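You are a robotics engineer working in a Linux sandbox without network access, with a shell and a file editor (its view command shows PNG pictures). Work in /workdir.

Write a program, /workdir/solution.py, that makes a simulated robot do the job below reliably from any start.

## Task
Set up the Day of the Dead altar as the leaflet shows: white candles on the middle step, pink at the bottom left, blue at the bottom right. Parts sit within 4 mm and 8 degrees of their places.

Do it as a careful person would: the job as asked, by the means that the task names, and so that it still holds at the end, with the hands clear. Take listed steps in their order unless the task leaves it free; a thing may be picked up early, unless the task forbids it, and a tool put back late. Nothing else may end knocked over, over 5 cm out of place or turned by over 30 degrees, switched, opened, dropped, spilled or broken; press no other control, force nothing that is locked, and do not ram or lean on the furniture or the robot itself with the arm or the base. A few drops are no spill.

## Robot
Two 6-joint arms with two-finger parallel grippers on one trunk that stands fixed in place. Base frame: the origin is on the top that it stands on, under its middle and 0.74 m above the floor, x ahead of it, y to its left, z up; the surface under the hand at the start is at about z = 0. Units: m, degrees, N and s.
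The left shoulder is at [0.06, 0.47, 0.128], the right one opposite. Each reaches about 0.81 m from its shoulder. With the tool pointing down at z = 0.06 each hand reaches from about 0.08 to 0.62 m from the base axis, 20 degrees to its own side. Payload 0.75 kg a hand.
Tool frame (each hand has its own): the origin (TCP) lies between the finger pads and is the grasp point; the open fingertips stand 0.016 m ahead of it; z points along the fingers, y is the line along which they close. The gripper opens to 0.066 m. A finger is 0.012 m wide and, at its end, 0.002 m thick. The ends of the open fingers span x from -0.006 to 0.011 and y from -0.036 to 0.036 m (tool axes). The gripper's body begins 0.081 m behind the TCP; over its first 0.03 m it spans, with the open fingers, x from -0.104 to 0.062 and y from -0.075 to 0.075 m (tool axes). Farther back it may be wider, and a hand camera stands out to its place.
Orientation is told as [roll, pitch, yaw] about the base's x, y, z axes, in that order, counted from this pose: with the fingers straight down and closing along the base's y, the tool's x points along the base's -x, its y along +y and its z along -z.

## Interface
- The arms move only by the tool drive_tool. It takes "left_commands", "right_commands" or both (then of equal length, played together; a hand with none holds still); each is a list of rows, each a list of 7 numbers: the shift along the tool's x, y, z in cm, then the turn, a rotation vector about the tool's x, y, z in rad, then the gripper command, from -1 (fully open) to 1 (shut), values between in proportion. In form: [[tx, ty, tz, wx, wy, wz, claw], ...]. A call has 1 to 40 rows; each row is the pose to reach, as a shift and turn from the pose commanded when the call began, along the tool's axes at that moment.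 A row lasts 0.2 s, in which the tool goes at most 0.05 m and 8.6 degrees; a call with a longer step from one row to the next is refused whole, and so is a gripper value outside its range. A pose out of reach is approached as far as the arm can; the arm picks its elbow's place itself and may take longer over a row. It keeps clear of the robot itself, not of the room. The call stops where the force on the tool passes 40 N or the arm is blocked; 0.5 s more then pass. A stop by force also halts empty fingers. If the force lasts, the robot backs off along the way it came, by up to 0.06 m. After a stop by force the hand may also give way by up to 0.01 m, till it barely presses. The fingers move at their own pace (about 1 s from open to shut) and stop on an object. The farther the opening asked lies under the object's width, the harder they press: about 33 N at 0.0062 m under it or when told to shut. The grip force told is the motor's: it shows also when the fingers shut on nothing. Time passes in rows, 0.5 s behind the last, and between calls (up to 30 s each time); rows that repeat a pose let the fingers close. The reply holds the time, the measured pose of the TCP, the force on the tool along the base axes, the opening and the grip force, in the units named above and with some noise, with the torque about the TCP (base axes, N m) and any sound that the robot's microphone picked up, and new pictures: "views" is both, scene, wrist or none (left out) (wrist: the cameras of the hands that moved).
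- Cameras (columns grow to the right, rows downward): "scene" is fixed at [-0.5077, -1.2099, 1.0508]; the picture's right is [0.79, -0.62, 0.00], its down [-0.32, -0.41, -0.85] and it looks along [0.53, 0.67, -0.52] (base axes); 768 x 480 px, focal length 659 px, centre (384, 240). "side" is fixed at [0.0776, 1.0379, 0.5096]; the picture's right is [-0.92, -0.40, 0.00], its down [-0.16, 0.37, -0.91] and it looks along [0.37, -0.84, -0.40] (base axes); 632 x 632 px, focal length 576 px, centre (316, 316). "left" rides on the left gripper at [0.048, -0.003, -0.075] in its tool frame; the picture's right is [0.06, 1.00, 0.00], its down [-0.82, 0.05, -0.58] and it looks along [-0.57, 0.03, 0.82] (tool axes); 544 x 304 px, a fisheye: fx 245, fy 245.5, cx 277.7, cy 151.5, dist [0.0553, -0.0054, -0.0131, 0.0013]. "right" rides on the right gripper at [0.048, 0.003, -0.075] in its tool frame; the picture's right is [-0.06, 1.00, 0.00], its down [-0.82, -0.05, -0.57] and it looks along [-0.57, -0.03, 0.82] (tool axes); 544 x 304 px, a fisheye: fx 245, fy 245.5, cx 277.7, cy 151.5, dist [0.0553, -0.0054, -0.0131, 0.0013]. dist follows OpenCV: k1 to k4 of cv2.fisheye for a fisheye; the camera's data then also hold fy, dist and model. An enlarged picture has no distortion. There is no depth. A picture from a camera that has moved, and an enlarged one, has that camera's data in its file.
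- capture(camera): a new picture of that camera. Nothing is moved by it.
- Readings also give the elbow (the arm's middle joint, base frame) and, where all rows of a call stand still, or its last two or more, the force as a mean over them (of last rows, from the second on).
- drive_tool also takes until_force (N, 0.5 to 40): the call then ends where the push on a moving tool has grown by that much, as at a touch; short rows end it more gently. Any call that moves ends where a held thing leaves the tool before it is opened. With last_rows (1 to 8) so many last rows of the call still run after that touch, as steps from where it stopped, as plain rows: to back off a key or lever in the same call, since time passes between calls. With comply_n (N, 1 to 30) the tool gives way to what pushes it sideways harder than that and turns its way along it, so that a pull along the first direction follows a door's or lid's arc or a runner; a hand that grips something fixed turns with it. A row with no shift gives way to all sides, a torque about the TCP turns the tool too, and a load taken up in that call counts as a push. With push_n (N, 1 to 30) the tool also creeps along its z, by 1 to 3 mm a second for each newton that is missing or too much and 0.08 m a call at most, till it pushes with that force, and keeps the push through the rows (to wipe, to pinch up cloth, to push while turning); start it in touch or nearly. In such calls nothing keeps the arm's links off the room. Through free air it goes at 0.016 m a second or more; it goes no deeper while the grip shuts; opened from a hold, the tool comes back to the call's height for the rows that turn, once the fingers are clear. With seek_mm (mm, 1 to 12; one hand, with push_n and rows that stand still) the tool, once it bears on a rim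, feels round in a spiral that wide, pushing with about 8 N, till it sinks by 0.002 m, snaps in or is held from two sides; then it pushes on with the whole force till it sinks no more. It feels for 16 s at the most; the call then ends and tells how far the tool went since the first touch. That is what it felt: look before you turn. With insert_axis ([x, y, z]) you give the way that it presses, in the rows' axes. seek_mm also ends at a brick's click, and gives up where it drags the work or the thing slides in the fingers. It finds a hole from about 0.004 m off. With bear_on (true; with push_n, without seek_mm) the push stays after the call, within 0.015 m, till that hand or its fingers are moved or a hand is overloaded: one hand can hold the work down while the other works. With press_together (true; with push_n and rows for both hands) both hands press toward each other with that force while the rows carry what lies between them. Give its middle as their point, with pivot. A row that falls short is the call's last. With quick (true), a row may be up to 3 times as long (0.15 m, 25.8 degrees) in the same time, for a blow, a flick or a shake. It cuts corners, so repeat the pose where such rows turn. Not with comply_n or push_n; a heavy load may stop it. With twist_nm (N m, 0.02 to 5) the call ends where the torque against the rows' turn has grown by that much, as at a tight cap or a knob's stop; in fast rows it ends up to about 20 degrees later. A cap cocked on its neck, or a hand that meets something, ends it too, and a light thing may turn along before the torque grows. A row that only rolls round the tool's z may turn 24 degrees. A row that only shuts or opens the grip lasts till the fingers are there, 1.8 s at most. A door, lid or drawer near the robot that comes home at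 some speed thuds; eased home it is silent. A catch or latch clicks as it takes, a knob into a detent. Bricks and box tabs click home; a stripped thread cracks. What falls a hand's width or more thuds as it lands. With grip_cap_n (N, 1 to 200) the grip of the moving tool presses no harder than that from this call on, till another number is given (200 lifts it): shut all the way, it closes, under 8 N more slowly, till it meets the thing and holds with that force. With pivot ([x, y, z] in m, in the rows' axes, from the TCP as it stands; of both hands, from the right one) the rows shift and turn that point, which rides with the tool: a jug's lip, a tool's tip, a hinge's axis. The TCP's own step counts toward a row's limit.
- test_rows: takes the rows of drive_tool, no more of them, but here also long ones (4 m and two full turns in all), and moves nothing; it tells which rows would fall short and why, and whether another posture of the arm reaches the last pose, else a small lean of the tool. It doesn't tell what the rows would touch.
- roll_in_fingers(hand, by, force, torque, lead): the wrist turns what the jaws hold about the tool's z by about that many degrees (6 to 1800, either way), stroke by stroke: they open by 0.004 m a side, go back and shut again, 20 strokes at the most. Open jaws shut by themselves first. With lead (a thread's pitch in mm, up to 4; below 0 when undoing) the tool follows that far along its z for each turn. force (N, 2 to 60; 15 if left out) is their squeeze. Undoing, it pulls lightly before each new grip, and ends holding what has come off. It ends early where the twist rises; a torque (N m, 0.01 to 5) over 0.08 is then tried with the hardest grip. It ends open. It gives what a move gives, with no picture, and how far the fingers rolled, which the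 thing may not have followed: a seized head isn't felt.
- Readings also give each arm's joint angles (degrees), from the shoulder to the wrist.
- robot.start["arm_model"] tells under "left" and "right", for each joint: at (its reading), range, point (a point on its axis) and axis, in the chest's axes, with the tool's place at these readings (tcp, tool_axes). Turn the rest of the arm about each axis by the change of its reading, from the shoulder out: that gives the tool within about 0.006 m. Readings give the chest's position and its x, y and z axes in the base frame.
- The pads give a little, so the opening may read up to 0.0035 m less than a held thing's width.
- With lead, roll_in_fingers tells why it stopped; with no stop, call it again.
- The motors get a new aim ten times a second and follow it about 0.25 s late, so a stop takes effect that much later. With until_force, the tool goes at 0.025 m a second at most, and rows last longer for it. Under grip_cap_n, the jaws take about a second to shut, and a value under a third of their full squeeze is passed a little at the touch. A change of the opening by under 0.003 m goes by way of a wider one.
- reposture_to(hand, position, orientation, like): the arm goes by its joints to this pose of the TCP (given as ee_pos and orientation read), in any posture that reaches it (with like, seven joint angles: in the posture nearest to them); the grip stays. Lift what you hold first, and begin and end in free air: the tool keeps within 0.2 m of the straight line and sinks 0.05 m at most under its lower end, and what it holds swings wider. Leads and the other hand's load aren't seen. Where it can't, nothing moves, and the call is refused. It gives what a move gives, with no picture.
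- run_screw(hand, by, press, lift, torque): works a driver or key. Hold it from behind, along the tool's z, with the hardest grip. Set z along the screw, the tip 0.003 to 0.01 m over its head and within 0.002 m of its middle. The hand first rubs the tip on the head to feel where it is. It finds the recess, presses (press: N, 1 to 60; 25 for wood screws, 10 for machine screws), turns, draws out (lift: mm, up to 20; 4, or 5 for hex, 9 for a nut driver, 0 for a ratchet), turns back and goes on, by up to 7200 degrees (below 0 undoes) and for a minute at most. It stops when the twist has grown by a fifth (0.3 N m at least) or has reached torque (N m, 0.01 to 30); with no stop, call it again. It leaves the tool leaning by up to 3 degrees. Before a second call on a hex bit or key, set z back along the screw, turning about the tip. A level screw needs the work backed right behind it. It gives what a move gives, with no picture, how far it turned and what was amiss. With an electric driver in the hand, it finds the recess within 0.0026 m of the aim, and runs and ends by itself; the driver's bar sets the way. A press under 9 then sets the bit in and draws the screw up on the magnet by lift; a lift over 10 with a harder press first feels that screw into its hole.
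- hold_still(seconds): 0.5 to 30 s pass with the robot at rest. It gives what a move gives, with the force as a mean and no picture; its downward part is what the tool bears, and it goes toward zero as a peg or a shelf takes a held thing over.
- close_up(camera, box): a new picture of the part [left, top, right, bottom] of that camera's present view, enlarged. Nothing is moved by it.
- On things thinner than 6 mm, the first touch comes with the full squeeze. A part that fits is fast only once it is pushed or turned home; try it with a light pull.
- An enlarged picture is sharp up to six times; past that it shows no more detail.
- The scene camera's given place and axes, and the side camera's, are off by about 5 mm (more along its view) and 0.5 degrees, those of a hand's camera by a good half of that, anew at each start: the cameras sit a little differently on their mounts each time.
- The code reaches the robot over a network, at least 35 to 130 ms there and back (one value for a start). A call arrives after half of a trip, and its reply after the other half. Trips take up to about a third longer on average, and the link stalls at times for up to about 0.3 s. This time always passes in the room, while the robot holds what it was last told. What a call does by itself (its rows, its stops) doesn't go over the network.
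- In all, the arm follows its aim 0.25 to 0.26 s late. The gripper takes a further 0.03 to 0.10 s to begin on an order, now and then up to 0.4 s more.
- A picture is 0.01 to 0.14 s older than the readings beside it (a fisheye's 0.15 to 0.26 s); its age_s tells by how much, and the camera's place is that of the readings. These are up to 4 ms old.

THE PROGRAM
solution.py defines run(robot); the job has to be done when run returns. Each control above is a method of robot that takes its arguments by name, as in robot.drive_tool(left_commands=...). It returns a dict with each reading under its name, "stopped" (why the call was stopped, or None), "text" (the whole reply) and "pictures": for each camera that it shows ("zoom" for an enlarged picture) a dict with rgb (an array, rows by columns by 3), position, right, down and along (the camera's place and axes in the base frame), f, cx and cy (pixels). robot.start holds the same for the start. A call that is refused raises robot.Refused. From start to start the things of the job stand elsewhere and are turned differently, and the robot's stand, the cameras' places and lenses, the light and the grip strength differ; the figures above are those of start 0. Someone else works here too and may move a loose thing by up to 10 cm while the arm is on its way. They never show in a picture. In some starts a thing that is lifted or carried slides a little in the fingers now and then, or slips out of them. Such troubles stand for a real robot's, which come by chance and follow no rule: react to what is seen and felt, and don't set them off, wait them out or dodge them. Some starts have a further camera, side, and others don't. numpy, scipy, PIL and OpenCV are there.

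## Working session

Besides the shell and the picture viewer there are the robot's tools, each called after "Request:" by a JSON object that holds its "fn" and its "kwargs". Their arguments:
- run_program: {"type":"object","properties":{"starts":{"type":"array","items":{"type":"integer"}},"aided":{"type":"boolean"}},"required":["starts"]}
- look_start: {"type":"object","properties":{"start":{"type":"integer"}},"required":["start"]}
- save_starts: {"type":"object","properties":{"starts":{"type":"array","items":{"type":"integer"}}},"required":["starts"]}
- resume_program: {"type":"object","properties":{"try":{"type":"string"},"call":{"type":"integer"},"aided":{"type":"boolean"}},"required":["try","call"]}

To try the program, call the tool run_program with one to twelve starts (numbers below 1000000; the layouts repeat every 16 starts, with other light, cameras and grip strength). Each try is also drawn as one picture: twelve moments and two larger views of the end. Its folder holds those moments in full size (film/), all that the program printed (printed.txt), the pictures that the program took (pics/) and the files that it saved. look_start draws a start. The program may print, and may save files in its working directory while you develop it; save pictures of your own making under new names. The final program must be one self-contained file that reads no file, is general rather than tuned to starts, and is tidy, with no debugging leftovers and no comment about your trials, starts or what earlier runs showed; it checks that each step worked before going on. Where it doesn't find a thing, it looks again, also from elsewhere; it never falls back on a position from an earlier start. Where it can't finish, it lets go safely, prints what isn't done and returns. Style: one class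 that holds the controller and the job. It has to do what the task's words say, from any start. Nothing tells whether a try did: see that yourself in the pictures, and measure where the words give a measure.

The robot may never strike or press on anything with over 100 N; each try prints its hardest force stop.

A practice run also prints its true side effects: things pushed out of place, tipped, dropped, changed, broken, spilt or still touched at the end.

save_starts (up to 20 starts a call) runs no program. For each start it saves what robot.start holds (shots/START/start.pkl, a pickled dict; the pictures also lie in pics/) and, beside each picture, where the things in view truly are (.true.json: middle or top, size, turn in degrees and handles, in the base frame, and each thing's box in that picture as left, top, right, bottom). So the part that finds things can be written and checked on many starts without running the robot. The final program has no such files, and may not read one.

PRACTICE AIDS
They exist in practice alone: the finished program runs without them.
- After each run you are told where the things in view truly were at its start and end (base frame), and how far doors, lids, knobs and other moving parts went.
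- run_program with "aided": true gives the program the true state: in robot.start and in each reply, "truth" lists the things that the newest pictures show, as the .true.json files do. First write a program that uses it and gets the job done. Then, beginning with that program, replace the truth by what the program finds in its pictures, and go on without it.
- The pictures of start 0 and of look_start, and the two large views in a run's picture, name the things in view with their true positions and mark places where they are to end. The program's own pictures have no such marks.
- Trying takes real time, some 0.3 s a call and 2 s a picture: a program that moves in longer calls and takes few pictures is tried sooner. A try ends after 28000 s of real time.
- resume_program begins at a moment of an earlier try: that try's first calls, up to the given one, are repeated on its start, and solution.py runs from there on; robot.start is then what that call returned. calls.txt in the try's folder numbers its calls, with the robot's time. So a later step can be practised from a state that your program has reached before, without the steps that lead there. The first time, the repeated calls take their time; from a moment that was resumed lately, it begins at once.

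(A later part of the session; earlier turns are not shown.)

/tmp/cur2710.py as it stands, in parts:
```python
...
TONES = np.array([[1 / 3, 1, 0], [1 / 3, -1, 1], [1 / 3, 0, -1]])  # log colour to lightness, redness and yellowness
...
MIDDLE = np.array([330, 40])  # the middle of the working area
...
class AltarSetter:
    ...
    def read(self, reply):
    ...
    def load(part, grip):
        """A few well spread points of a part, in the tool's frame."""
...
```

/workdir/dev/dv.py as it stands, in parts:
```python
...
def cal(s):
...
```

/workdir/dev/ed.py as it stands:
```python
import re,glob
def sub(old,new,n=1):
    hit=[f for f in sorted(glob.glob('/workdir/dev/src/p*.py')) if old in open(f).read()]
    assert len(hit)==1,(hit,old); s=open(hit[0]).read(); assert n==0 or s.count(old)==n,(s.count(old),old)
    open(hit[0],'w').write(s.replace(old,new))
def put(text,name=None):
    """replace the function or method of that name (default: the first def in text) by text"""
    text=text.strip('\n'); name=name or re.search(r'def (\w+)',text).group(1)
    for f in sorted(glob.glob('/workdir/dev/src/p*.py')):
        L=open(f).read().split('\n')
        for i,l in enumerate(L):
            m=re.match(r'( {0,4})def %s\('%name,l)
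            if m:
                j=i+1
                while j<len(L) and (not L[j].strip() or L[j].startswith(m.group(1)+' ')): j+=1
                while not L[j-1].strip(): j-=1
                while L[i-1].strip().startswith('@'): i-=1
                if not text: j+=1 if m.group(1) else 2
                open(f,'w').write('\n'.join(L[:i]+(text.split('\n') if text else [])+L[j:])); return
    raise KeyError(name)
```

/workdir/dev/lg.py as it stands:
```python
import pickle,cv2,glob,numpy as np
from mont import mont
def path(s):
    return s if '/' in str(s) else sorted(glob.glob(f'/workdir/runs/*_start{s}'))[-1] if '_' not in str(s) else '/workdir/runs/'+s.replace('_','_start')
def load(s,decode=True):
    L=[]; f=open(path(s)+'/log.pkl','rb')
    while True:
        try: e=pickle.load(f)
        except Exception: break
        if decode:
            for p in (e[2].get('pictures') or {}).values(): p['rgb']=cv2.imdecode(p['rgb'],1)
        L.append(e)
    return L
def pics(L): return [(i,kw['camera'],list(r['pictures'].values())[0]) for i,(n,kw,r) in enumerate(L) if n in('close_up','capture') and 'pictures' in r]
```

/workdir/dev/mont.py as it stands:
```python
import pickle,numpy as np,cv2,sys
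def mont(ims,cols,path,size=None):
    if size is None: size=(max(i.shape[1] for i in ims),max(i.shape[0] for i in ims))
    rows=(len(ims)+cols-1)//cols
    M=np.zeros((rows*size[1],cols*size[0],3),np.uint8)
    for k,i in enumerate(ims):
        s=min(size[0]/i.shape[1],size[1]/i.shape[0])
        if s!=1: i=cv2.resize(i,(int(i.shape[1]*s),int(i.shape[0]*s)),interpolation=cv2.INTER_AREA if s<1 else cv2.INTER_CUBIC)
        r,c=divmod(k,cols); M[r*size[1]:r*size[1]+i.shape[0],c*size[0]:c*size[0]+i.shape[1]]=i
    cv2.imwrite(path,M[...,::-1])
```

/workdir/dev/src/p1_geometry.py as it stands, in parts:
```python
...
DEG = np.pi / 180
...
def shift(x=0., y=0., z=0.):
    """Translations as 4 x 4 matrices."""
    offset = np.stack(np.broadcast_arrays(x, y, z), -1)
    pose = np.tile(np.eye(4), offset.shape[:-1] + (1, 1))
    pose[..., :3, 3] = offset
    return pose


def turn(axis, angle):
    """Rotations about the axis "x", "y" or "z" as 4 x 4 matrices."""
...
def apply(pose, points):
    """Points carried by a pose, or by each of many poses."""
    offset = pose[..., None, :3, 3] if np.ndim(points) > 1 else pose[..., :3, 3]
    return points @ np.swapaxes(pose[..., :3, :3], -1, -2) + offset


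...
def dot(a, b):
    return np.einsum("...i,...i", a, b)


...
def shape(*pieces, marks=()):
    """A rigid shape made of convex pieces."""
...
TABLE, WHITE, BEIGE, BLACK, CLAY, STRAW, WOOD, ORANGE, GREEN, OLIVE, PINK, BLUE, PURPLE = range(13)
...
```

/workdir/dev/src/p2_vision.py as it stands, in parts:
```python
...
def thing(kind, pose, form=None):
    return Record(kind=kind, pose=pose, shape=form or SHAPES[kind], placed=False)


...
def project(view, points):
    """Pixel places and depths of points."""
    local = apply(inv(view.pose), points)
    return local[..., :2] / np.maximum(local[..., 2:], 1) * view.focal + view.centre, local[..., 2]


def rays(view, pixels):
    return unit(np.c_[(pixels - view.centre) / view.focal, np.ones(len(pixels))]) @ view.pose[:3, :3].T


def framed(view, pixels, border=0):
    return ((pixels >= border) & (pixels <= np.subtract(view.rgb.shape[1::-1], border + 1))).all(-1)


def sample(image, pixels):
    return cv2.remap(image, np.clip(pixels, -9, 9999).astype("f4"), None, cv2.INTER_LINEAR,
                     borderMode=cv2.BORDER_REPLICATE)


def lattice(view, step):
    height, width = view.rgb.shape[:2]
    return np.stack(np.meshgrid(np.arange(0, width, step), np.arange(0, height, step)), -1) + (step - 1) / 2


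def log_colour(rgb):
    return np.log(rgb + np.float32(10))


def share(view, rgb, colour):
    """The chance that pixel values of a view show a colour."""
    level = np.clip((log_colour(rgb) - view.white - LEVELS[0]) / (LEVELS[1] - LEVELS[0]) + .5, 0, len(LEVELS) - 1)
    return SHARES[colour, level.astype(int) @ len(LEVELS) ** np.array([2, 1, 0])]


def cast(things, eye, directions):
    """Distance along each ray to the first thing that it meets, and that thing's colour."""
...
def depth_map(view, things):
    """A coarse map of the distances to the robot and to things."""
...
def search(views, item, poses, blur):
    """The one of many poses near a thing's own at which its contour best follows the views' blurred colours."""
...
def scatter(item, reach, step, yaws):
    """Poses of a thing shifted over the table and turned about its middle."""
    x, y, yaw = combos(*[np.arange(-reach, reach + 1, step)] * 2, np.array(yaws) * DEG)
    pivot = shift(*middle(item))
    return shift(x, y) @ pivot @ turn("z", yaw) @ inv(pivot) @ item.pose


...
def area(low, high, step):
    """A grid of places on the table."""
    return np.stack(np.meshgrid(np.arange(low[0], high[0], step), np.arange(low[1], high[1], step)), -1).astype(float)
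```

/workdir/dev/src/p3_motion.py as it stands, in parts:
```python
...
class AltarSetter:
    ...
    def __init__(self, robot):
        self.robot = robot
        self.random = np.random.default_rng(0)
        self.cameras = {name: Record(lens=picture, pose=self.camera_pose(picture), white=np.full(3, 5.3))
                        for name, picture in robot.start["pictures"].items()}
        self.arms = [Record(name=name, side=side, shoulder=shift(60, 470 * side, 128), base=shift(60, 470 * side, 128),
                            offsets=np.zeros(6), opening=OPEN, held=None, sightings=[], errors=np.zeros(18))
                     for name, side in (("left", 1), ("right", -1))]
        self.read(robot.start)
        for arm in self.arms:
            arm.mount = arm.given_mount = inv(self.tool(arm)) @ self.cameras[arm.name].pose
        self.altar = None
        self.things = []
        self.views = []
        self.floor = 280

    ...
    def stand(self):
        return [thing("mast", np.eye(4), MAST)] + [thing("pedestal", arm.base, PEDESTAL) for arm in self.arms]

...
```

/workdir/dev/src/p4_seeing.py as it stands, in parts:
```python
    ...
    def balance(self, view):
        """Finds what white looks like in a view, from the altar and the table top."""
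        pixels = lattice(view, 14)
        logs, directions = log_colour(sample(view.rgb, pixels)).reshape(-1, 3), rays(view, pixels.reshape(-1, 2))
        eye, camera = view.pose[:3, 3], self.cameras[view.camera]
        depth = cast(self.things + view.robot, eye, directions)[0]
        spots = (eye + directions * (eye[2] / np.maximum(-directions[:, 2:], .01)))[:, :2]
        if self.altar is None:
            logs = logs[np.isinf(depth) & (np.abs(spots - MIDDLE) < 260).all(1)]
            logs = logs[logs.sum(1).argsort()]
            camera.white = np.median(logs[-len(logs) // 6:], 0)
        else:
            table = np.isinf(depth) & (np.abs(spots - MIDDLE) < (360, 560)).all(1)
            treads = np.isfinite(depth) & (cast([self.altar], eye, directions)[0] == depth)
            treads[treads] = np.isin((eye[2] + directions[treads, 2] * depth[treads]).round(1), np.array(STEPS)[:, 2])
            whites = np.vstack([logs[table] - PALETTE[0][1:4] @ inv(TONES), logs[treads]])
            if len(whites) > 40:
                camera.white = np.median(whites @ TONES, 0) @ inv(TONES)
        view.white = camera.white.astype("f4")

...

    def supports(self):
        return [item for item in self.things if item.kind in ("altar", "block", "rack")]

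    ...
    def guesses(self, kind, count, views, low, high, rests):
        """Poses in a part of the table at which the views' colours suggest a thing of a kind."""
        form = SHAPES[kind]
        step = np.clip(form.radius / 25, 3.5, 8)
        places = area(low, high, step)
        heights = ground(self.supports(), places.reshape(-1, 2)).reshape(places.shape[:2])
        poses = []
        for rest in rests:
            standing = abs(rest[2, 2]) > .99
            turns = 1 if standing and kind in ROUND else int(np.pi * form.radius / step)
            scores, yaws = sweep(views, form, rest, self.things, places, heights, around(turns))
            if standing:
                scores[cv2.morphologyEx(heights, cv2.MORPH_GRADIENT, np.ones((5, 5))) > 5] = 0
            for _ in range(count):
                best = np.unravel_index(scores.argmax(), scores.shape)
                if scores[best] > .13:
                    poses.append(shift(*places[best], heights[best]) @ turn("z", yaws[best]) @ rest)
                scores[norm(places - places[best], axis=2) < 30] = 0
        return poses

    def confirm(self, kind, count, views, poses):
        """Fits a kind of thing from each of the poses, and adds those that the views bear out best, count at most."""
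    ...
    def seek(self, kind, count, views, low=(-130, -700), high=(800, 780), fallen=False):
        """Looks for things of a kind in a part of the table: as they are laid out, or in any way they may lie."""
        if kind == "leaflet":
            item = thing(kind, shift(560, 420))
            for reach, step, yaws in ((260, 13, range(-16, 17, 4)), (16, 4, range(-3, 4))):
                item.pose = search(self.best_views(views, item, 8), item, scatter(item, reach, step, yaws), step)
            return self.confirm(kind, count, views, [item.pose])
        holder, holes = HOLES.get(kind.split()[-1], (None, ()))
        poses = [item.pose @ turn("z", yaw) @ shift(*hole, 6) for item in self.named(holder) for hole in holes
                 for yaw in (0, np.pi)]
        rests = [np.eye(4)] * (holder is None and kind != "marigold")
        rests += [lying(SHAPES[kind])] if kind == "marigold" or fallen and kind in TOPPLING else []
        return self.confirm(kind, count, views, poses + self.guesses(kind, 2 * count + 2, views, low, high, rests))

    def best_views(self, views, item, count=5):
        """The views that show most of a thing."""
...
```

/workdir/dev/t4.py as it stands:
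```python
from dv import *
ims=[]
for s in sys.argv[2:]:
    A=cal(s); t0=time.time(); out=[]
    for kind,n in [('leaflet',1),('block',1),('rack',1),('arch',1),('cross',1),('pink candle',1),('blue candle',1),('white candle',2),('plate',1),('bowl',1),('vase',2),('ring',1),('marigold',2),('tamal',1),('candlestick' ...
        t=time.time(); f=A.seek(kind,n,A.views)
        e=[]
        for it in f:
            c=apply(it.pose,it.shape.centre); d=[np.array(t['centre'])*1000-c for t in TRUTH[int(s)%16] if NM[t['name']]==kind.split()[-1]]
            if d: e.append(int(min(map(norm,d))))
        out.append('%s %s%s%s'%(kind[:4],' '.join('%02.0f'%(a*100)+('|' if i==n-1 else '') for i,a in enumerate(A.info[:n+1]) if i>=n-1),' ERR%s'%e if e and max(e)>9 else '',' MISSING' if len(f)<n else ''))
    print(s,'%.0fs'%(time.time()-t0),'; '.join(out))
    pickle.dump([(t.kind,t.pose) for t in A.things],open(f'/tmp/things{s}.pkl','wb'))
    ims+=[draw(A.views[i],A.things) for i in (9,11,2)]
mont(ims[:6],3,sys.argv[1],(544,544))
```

View /tmp/a.png

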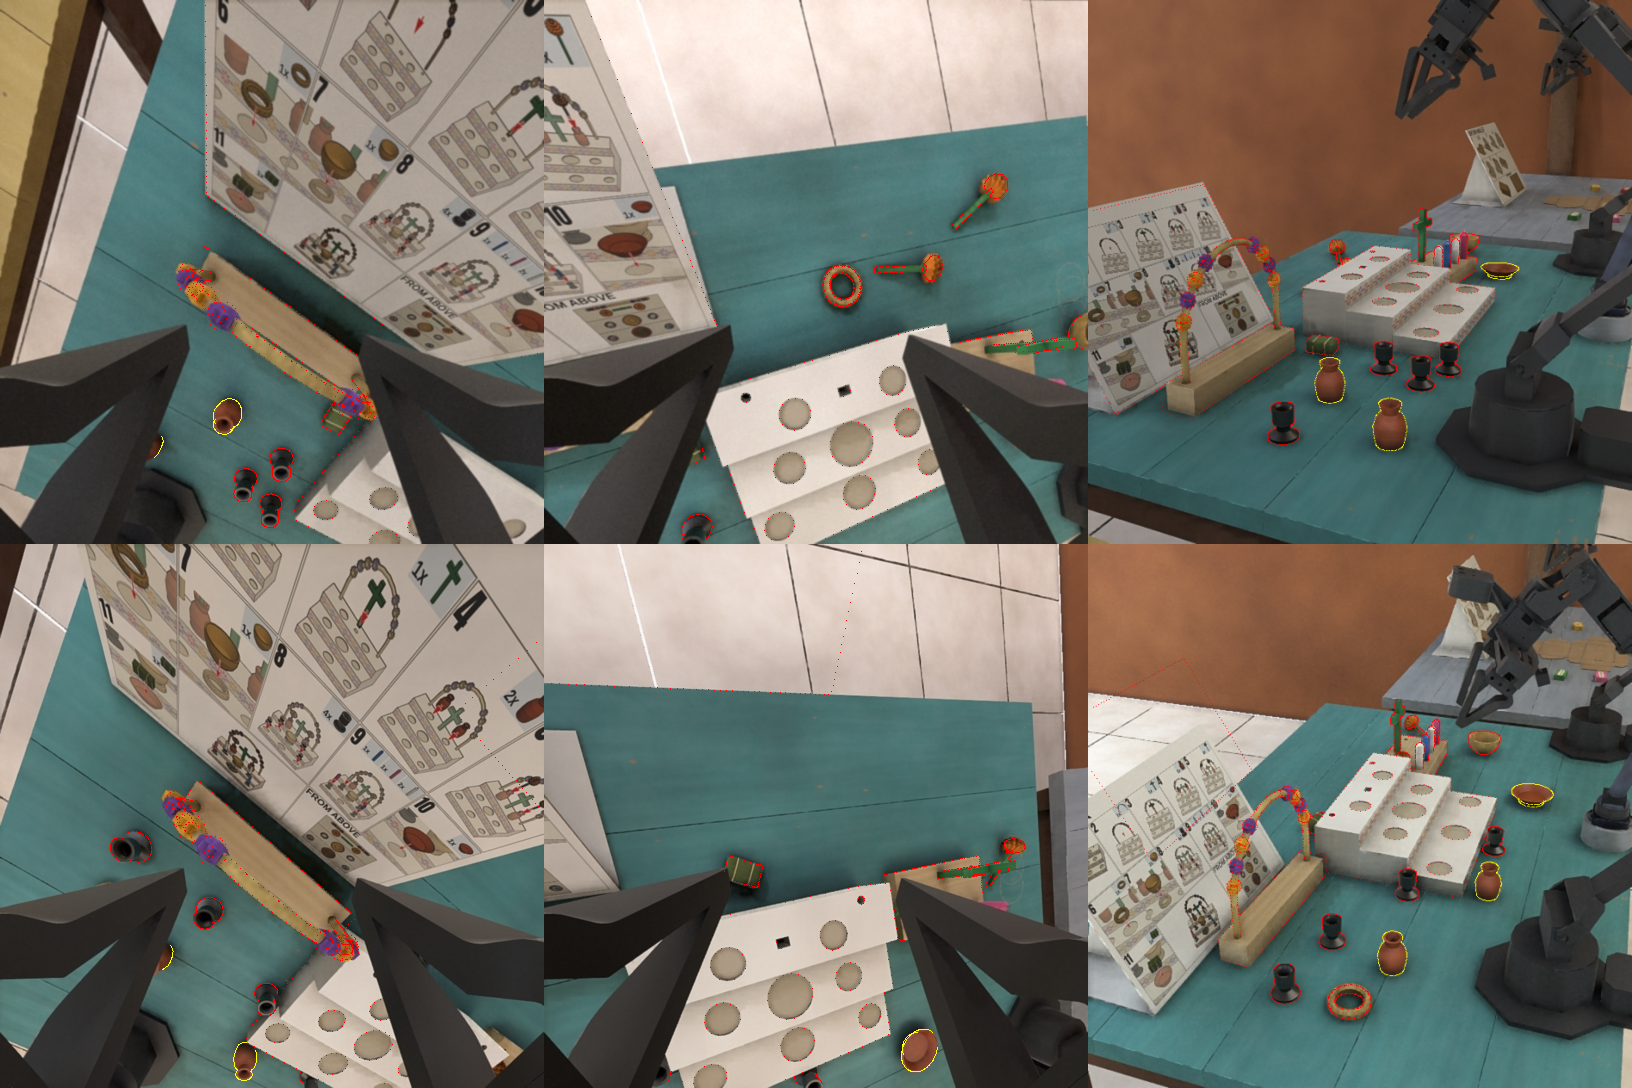

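```bash
cd /workdir/dev && python - <<'E'
from ed import *
sub('''        if kind == "leaflet":
            item = thing(kind, shift(560, 420))
            for reach, step, yaws in ((260, 13, range(-16, 17, 4)), (16, 4, range(-3, 4))):
                item.pose = search(self.best_views(views, item, 8), item, scatter(item, reach, step, yaws), step)
            return self.confirm(kind, count, views, [item.pose])
''','')
sub('''    def supports(self):''','''    def find_table(self):
        """Finds the table top's outline from the views taken so far."""
        places = area((-400, -1000), (1100, 1000), 8)
        top = votes(self.views, self.things, np.dstack([places, np.zeros(places.shape[:2])]), [TABLE])[0] > .5
        top = cv2.morphologyEx(np.uint8(top), cv2.MORPH_OPEN, np.ones((5, 5))) > 0
        centre, size, angle = cv2.minAreaRect(places[top].astype("f4"))
        self.table = Record(pose=shift(*centre) @ turn("z", angle * DEG), half=np.divide(size, 2))

    def on_table(self, points, margin):
        return (np.abs(apply(inv(self.table.pose), points)[..., :2]) < self.table.half - margin).all(-1)

    def find_leaflet(self):
        """Finds the leaflet's stand by its outline against the table."""
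        views = []
        for view in self.views:
            directions = rays(view, lattice(view, 8).reshape(-1, 2))
            depth = depth_map(view, self.things)
            bare = self.on_table(floor_spots(view, directions), 20).reshape(depth.shape) & (depth > 9000)
            bare = cv2.resize(cv2.erode(np.uint8(bare), None), view.rgb.shape[1::-1])
            views.append(Record(**{**vars(view), "rgb": view.rgb * bare[..., None]}))
        poses = []
        for y in (-420, 0, 420):
            item = thing("leaflet", shift(560, y))
            for reach, step, yaws in ((240, 15, range(-16, 17, 4)), (16, 4, range(-3, 4))):
                item.pose = search(self.best_views(views, item, 7), item, scatter(item, reach, step, yaws), step)
            poses.append(item.pose)
        return self.confirm("leaflet", 1, self.views, poses)

    def supports(self):''')
put('''
def votes(views, things, points, colours):
    """For each of colours, how much the views that can see a grid of points show that colour there."""
    tally, total = np.zeros((len(colours),) + points.shape[:2], "f4"), .1
    for view in views:
        pixels, ahead = project(view, points)
        offsets = points - view.pose[:3, 3]
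        distance = np.sqrt(dot(offsets, offsets))
        nearest = cv2.remap(depth_map(view, things), np.float32((pixels - 3.5) / 8), None, cv2.INTER_NEAREST)
        seen = (ahead > 15) & (nearest > distance - 3)
        weight, rgb = seen * np.minimum(view.focal / distance, 1), sample(view.rgb, pixels)[seen]
        tally[:, seen] += weight[seen] * share(view, rgb, np.array(colours)[:, None])
        total += weight
    return np.float32(tally / total)


def sweep(views, form, rest, things, places, heights, yaws):
    """How well a shape that rests on a grid of places explains the views' colours, and at which yaw."""
    step = places[0, 1, 0] - places[0, 0, 0]
    corners = apply(rest, form.corners)
    half = int((norm(corners[:, :2], axis=1).max() + 15) / step)
    cells = np.stack(np.meshgrid(*[np.arange(-half, half + 1) * step] * 2), -1)
    scores, total = np.zeros((len(yaws),) + heights.shape, "f4"), 0
    for level in corners[:, 2].max() * np.array([.25, .7]):
        local = apply(inv(rest), np.dstack([cells, np.full(cells.shape[:2], level)]))
        cuts = {}
        for piece in form.pieces:
            inside = (local @ piece.planes[:, :3].T + piece.planes[:, 3]).max(2) < step / 2 - 1.5
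            if inside.any():
                cuts[piece.colour] = cuts.get(piece.colour, False) | inside
        for tally, inside in zip(votes(views, things, np.dstack([places, heights + level]), list(cuts)), cuts.values()):
            away = cv2.distanceTransform(np.uint8(~inside), cv2.DIST_L2, 3) * step
            band, weight = (away > 4) & (away < 10 + step), np.sqrt(inside.sum())
            kernel, total = weight * (inside / inside.sum() - band / band.sum()), total + weight
            for score, yaw in zip(scores, yaws):
                turned = cv2.warpAffine(kernel, cv2.getRotationMatrix2D((half, half), -yaw / DEG, 1), kernel.shape)
                score += cv2.filter2D(tally, -1, turned, borderType=cv2.BORDER_REPLICATE)
    return scores.max(0) / total, yaws[scores.argmax(0)]
''','sweep')
sub('''def framed(''','''def floor_spots(view, directions):
    """Where a view's rays meet the plane of the table top."""
    return view.pose[:3, 3] + directions * view.pose[2, 3] / np.maximum(-directions[:, 2:], .01)


def framed(''')
sub('''        spots = (eye + directions * (eye[2] / np.maximum(-directions[:, 2:], .01)))[:, :2]
        if self.altar is None:
            logs = logs[np.isinf(depth) & (np.abs(spots - MIDDLE) < 260).all(1)]''','''        spots = floor_spots(view, directions)
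        if self.altar is None:
            logs = logs[np.isinf(depth) & (np.abs(spots[:, :2] - MIDDLE) < 260).all(1)]''')
sub("(np.abs(spots - MIDDLE) < (360, 560)).all(1)","self.on_table(spots, 20)")
sub("        self.altar = None\n","        self.table = Record(pose=shift(*MIDDLE), half=np.array([380, 580]))\n        self.altar = None\n")
sub("            if standing:\n                scores[cv2","            scores[~self.on_table(np.dstack([places, heights]), 0)] = 0\n            if standing:\n                scores[cv2")
s=open('t4.py').read().replace("f=A.seek(kind,n,A.views)","f=A.seek(kind,n,A.views) if kind!='leaflet' else A.find_leaflet()").replace("out=[]","out=[]; A.find_table()").replace("('leaflet',1),('block',1),('rack',1),('arch',1)","('block',1),('rack',1),('arch',1),('leaflet',1)").replace("print(s,","print(s,A.table.half.round(),"); open('t4.py','w').write(s)
E
python t4.py /tmp/a.png $(seq 16 23) > /tmp/o1 & python t4.py /tmp/b.png $(seq 24 31) > /tmp/o2; wait; cat /tmp/o1 /tmp/o2
```

```text
16 [656. 428.] 14s bloc 69| 38; rack 58| 54; arch 41| 41; leaf 50| 09; cros 85| 00; pink 93| 00; blue 91| 00; whit 68| 00; plat 100| 21; bowl 87| 17; vase 86| 58; ring 66|; mari 70| 57; tama 66| 17; cand 73| 47
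17 [672. 484.] 14s bloc 83| 05; rack 65| 62; arch 34| 34 MISSING; leaf 42| 37; cros 82| 01; pink 96| 00; blue 94| 00; whit 78| 00; plat 97| 18; bowl 89| 14; vase 67| 47; ring 54| 03; mari 62| 42; tama 75| 21; cand 67| 26
18 [672. 424.] 14s bloc 82| 18; rack 61| 55; arch 43| 43; leaf 57| 08; cros 89| 02; pink 89| 01; blue 97| 00; whit 73| 00; plat 98| 09; bowl 93| 23; vase 93| 67; ring 65| 09; mari 66| 32; tama 68| 21; cand 76| 32
19 [428. 666.] 14s bloc 82| 50; rack 41| 37; arch 37| 36; leaf 59| 13; cros 86| 02; pink 94| 00; blue 98| 00; whit 71| 00; plat 85| 24; bowl 93| 29; vase 83| 66; ring 68| 18; mari 62| 59; tama 53| 20; cand 74| 27
20 [660. 428.] 14s bloc 78| 06; rack 66| 65; arch 43| 43; leaf 53| 10; cros 85| 00; pink 88| 00; blue 89| 00; whit 72| 00; plat 98| 12; bowl 82| 34; vase 83| 64; ring 63| 22; mari 55| 31; tama 67| 23; cand 43| 35 ERR[6, 7, 5, 11]
21 [680. 428.] 14s bloc 77| 04; rack 52| 49; arch 39| 39; leaf 53| 12; cros 90| 01; pink 98| 00; blue 89| 00; whit 74| 00; plat 100| 15; bowl 90| 42; vase 73| 61; ring 73| 22; mari 67| 40; tama 61| 20; cand 34| 30 MISSING
22 [677. 433.] 14s bloc 82| 28; rack 60| 53; arch 42| 42; leaf 60| 15; cros 90| 02; pink 87| 00; blue 93| 00; whit 81| 00; plat 19| 15 MISSING; bowl 84| 16; vase 89| 29; ring 63| 12; mari 59| 28; tama 69| 29; cand 29| 28 MISSING
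23 [656. 428.] 14s bloc 81| 11; rack 81| 71; arch 41| 40; leaf 67| 29; cros 92| 00; pink 88| 03; blue 92| 09; whit 71| 00; plat 100| 15; bowl 94| 29; vase 72| 55; ring 70| 18; mari 65| 29; tama 73| 30; cand 80| 38
24 [424. 656.] 14s bloc 77| 29; rack 46| 46; arch 05| 04 MISSING; leaf 28| 12 MISSING; cros 82| 00; pink 93| 01; blue 87| 00; whit 59| 00; plat 21| 20 MISSING; bowl 85| 10; vase 71| 24; ring 50|; mari 57| 34; tama 78| 30; cand 78| 49
25 [428. 663.] 14s bloc 82| 05; rack 67| 56; arch 40| 39; leaf 58| 12; cros 85| 00; pink 96| 00; blue 97| 00; whit 73| 05; plat 91| 17; bowl 90| 35; vase 85| 59; ring 56| 21; mari 62| 31; tama 63| 21; cand 74| 70
26 [425. 655.] 13s bloc 12| 09 MISSING; rack 78| 27; arch 41| 41; leaf 59| 21; cros  MISSING; pink  MISSING; blue  MISSING; whit  MISSING; plat 94| 16; bowl 91| 27; vase 86| 52; ring 65| 17; mari 64| 44 MISSING; tama 76| 22; cand 75| 27
27 [428. 656.] 14s bloc 73| 13; rack 68| 60; arch 41| 41; leaf 43| 15; cros 84| 00; pink 93| 00; blue 93| 00; whit 63| 00; plat 98| 15; bowl 94| 37; vase 71| 45; ring 54| 19; mari 66| 33; tama 71| 25; cand 71| 42
28 [656. 424.] 13s bloc 73| 04; rack 72| 66; arch 41| 41; leaf 88| 40; cros 84| 00; pink 95| 00; blue 93| 00; whit 68| 00; plat 95| 19; bowl 92| 25; vase 87| 44; ring 69|; mari 56| 42; tama 72| 05; cand 79| 37
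29 [660. 428.] 14s bloc 80| 56; rack 59| 55; arch 38| 37; leaf 48| 14; cros 84| 00; pink 97| 00; blue 97| 00; whit 75| 00; plat 79| 19; bowl 97| 28; vase 65| 45; ring 58| 22; mari 64| 32; tama 80| 28; cand 33| 32 MISSING
30 [428. 659.] 14s bloc 72| 49; rack 59| 56; arch 10| 09 MISSING; leaf 59| 31; cros 84| 00; pink 92| 00; blue 90| 00; whit 63| 00; plat 98| 16; bowl 93| 24; vase 72| 44; ring 73| 15; mari 62| 43; tama 70| 45; cand 61| 39
31 [424. 656.] 14s bloc 82| 06; rack 61| 52; arch 40| 37; leaf 48| 14; cros 90| 00; pink 92| 00; blue 93| 00; whit 68| 00; plat 93| 14; bowl 85| 33; vase 72| 45; ring 54| 15; mari 59| 38; tama 78| 27; cand 73| 31
```

```bash
cd /workdir/dev && cat >> dv.py <<'E'
def world(s):
    A=cal(s); A.find_table(); A.things+=[thing(k,p) for k,p in pickle.load(open(f'/tmp/things{s}.pkl','rb'))[1:]]
    return A
def label(v,things,robot,A,D):
    px=lattice(v,4); d=rays(v,px.reshape(-1,2)); e=v.pose[:3,3]; lab=np.where(A.on_table(floor_spots(v,d),20),0,999); dep=np.full(len(d),np.inf); names={0:('table',0)}
    for i,t in enumerate(things+robot):
        z,c=cast([t],e,d); m=z<dep; dep[m]=z[m]; lab[m]=(i+1)*20+c[m]
        if t.kind not in('link','finger','mast','pedestal'):
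            for k in set(c[m]): names[(i+1)*20+k]=(t.kind,int(k))
    lab=lab.reshape(px.shape[:2]).astype('f4'); ok=cv2.morphologyEx(lab,cv2.MORPH_GRADIENT,cv2.getStructuringElement(cv2.MORPH_CROSS,(3,3)))==0
    T=(log_colour(sample(v.rgb,px))-v.white)@TONES
    for k,n in names.items():
        x=T[ok&(lab==k)]; D.setdefault(n,[]).append(x[np.random.permutation(len(x))[:150]])
def gmm(x,k):
    x=x[np.random.permutation(len(x))[:8000]]; o=np.array_split(x[x[:,0].argsort()],k); m=np.array([np.median(a,0) for a in o]); s=np.array([a.std(0) for a in o]); w=np.ones(k)/k
    for _ in range(40):
        d=(((x[:,None]-m)/s)**2).sum(2); p=w*(1+d/8)**-5.5/s.prod(1); r=p/(p.sum(1,keepdims=True)+.5); u=r*11/(8+d); w=r.sum(0)/r.sum()
        m=u.T@x/u.sum(0)[:,None]; s=np.sqrt((u[...,None]*(x[:,None]-m)**2).sum(0)/r.sum(0)[:,None])
    return ' | '.join('%.2f %s %s'%a for a in zip(w,m,s))
def show_colours(D):
    ims=[]
    for n,x in sorted(D.items(),key=lambda a:a[0][1]):
        x=np.vstack(x)
        if len(x)<30: continue
        print(n,len(x),gmm(x,2)); im=np.full((200,400,3),255,'u1'); im[100]=200; im[:,100]=200; im[:,200]=0; im[:,300]=200; im[-1]=0; im[:,-1]=0
        c=np.clip(np.exp(x@inv(TONES)+5.4)-10,0,255)
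        im[np.clip(100-x[:,2]*80,0,199).astype(int),np.clip(100+x[:,1]*100,0,199).astype(int)]=c
        im[np.clip(20-x[:,0]*60,0,199).astype(int),np.clip(300+(x[:,2] if n[1] in(1,2,5,6,7) else x[:,1])*100,200,399).astype(int)]=c
        cv2.putText(im,str(n),(2,12),0,.45,(0,0,0)); ims.append(im)
    mont(ims,4,'/tmp/a.png')
E
cat > t5.py <<'E'
from dv import *
D={}
for s in (16,18,19,23,25,27,28,31):
    A=world(s)
    for v in A.views: A.balance(v); label(v,A.things,v.robot,A,D)
pickle.dump(D,open('/tmp/col.pkl','wb')); show_colours(D)
E
python t5.py
```

```text
('table', 0) 33600 0.43 [-0.78 -0.42 -0.01] [0.16 0.03 0.02] | 0.57 [-0.72 -0.48 -0.03] [0.06 0.02 0.01]
('altar', 1) 33506 0.43 [-0.41 -0.01  0.07] [0.19 0.03 0.04] | 0.57 [-0.04 -0.04  0.  ] [0.06 0.01 0.01]
('leaflet', 1) 19450 0.45 [-0.51 -0.01  0.06] [0.16 0.02 0.03] | 0.55 [-0.22 -0.03  0.02] [0.08 0.01 0.01]
('white candle', 1) 3288 0.31 [-0.46  0.    0.07] [0.16 0.02 0.03] | 0.69 [-0.14 -0.04  0.01] [0.11 0.01 0.02]
('candlestick', 3) 20689 0.29 [-1.64 -0.31 -0.01] [0.17 0.08 0.02] | 0.71 [-1.38 -0.04 -0.  ] [0.51 0.05 0.05]
('plate', 4) 10691 0.57 [-1.11  0.55  0.36] [0.1  0.03 0.06] | 0.43 [-0.89  0.43  0.21] [0.1  0.04 0.04]
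('vase', 4) 10894 0.43 [-1.37  0.47  0.3 ] [0.19 0.08 0.09] | 0.57 [-1.02  0.48  0.29] [0.15 0.04 0.05]
('arch', 5) 2324 0.35 [-0.93  0.14  0.5 ] [0.11 0.02 0.03] | 0.65 [-0.54  0.06  0.41] [0.1  0.03 0.02]
('bowl', 5) 7276 0.55 [-1.18  0.2   0.52] [0.21 0.02 0.06] | 0.45 [-0.86  0.14  0.43] [0.19 0.04 0.04]
('ring', 5) 2016 0.36 [-1.05  0.16  0.44] [0.2  0.02 0.03] | 0.64 [-0.71  0.13  0.38] [0.15 0.02 0.02]
('block', 6) 19273 0.14 [-0.88  0.08  0.25] [0.27 0.03 0.03] | 0.86 [-0.48  0.08  0.21] [0.08 0.02 0.02]
('rack', 6) 18164 0.40 [-0.72  0.08  0.24] [0.15 0.02 0.02] | 0.60 [-0.45  0.08  0.23] [0.06 0.02 0.01]
('arch', 7) 1362 0.55 [-0.88  0.33  1.15] [0.1  0.02 0.06] | 0.45 [-0.73  0.28  1.02] [0.09 0.03 0.06]
('marigold', 7) 2572 0.38 [-1.7   0.55  0.88] [0.21 0.04 0.16] | 0.62 [-1.24  0.47  0.81] [0.23 0.05 0.13]
('cross', 8) 4171 0.55 [-1.27 -0.59  0.45] [0.13 0.09 0.03] | 0.45 [-1.01 -0.62  0.38] [0.1  0.07 0.03]
('marigold', 8) 443 0.34 [-1.34 -0.54  0.52] [0.11 0.02 0.03] | 0.66 [-1.04 -0.54  0.47] [0.09 0.02 0.03]
('tamal', 9) 3802 0.66 [-1.16 -0.18  0.42] [0.22 0.04 0.06] | 0.34 [-0.79 -0.11  0.29] [0.18 0.04 0.04]
('pink candle', 10) 662 0.42 [-0.91  0.69 -0.32] [0.2  0.06 0.04] | 0.58 [-0.66  0.71 -0.39] [0.12 0.03 0.02]
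('blue candle', 11) 1293 0.40 [-0.99 -0.42 -0.38] [0.21 0.06 0.04] | 0.60 [-0.77 -0.54 -0.46] [0.13 0.04 0.02]
('arch', 12) 1452 0.48 [-0.92  0.3  -0.66] [0.11 0.02 0.02] | 0.52 [-0.81  0.25 -0.66] [0.09 0.03 0.03]
```

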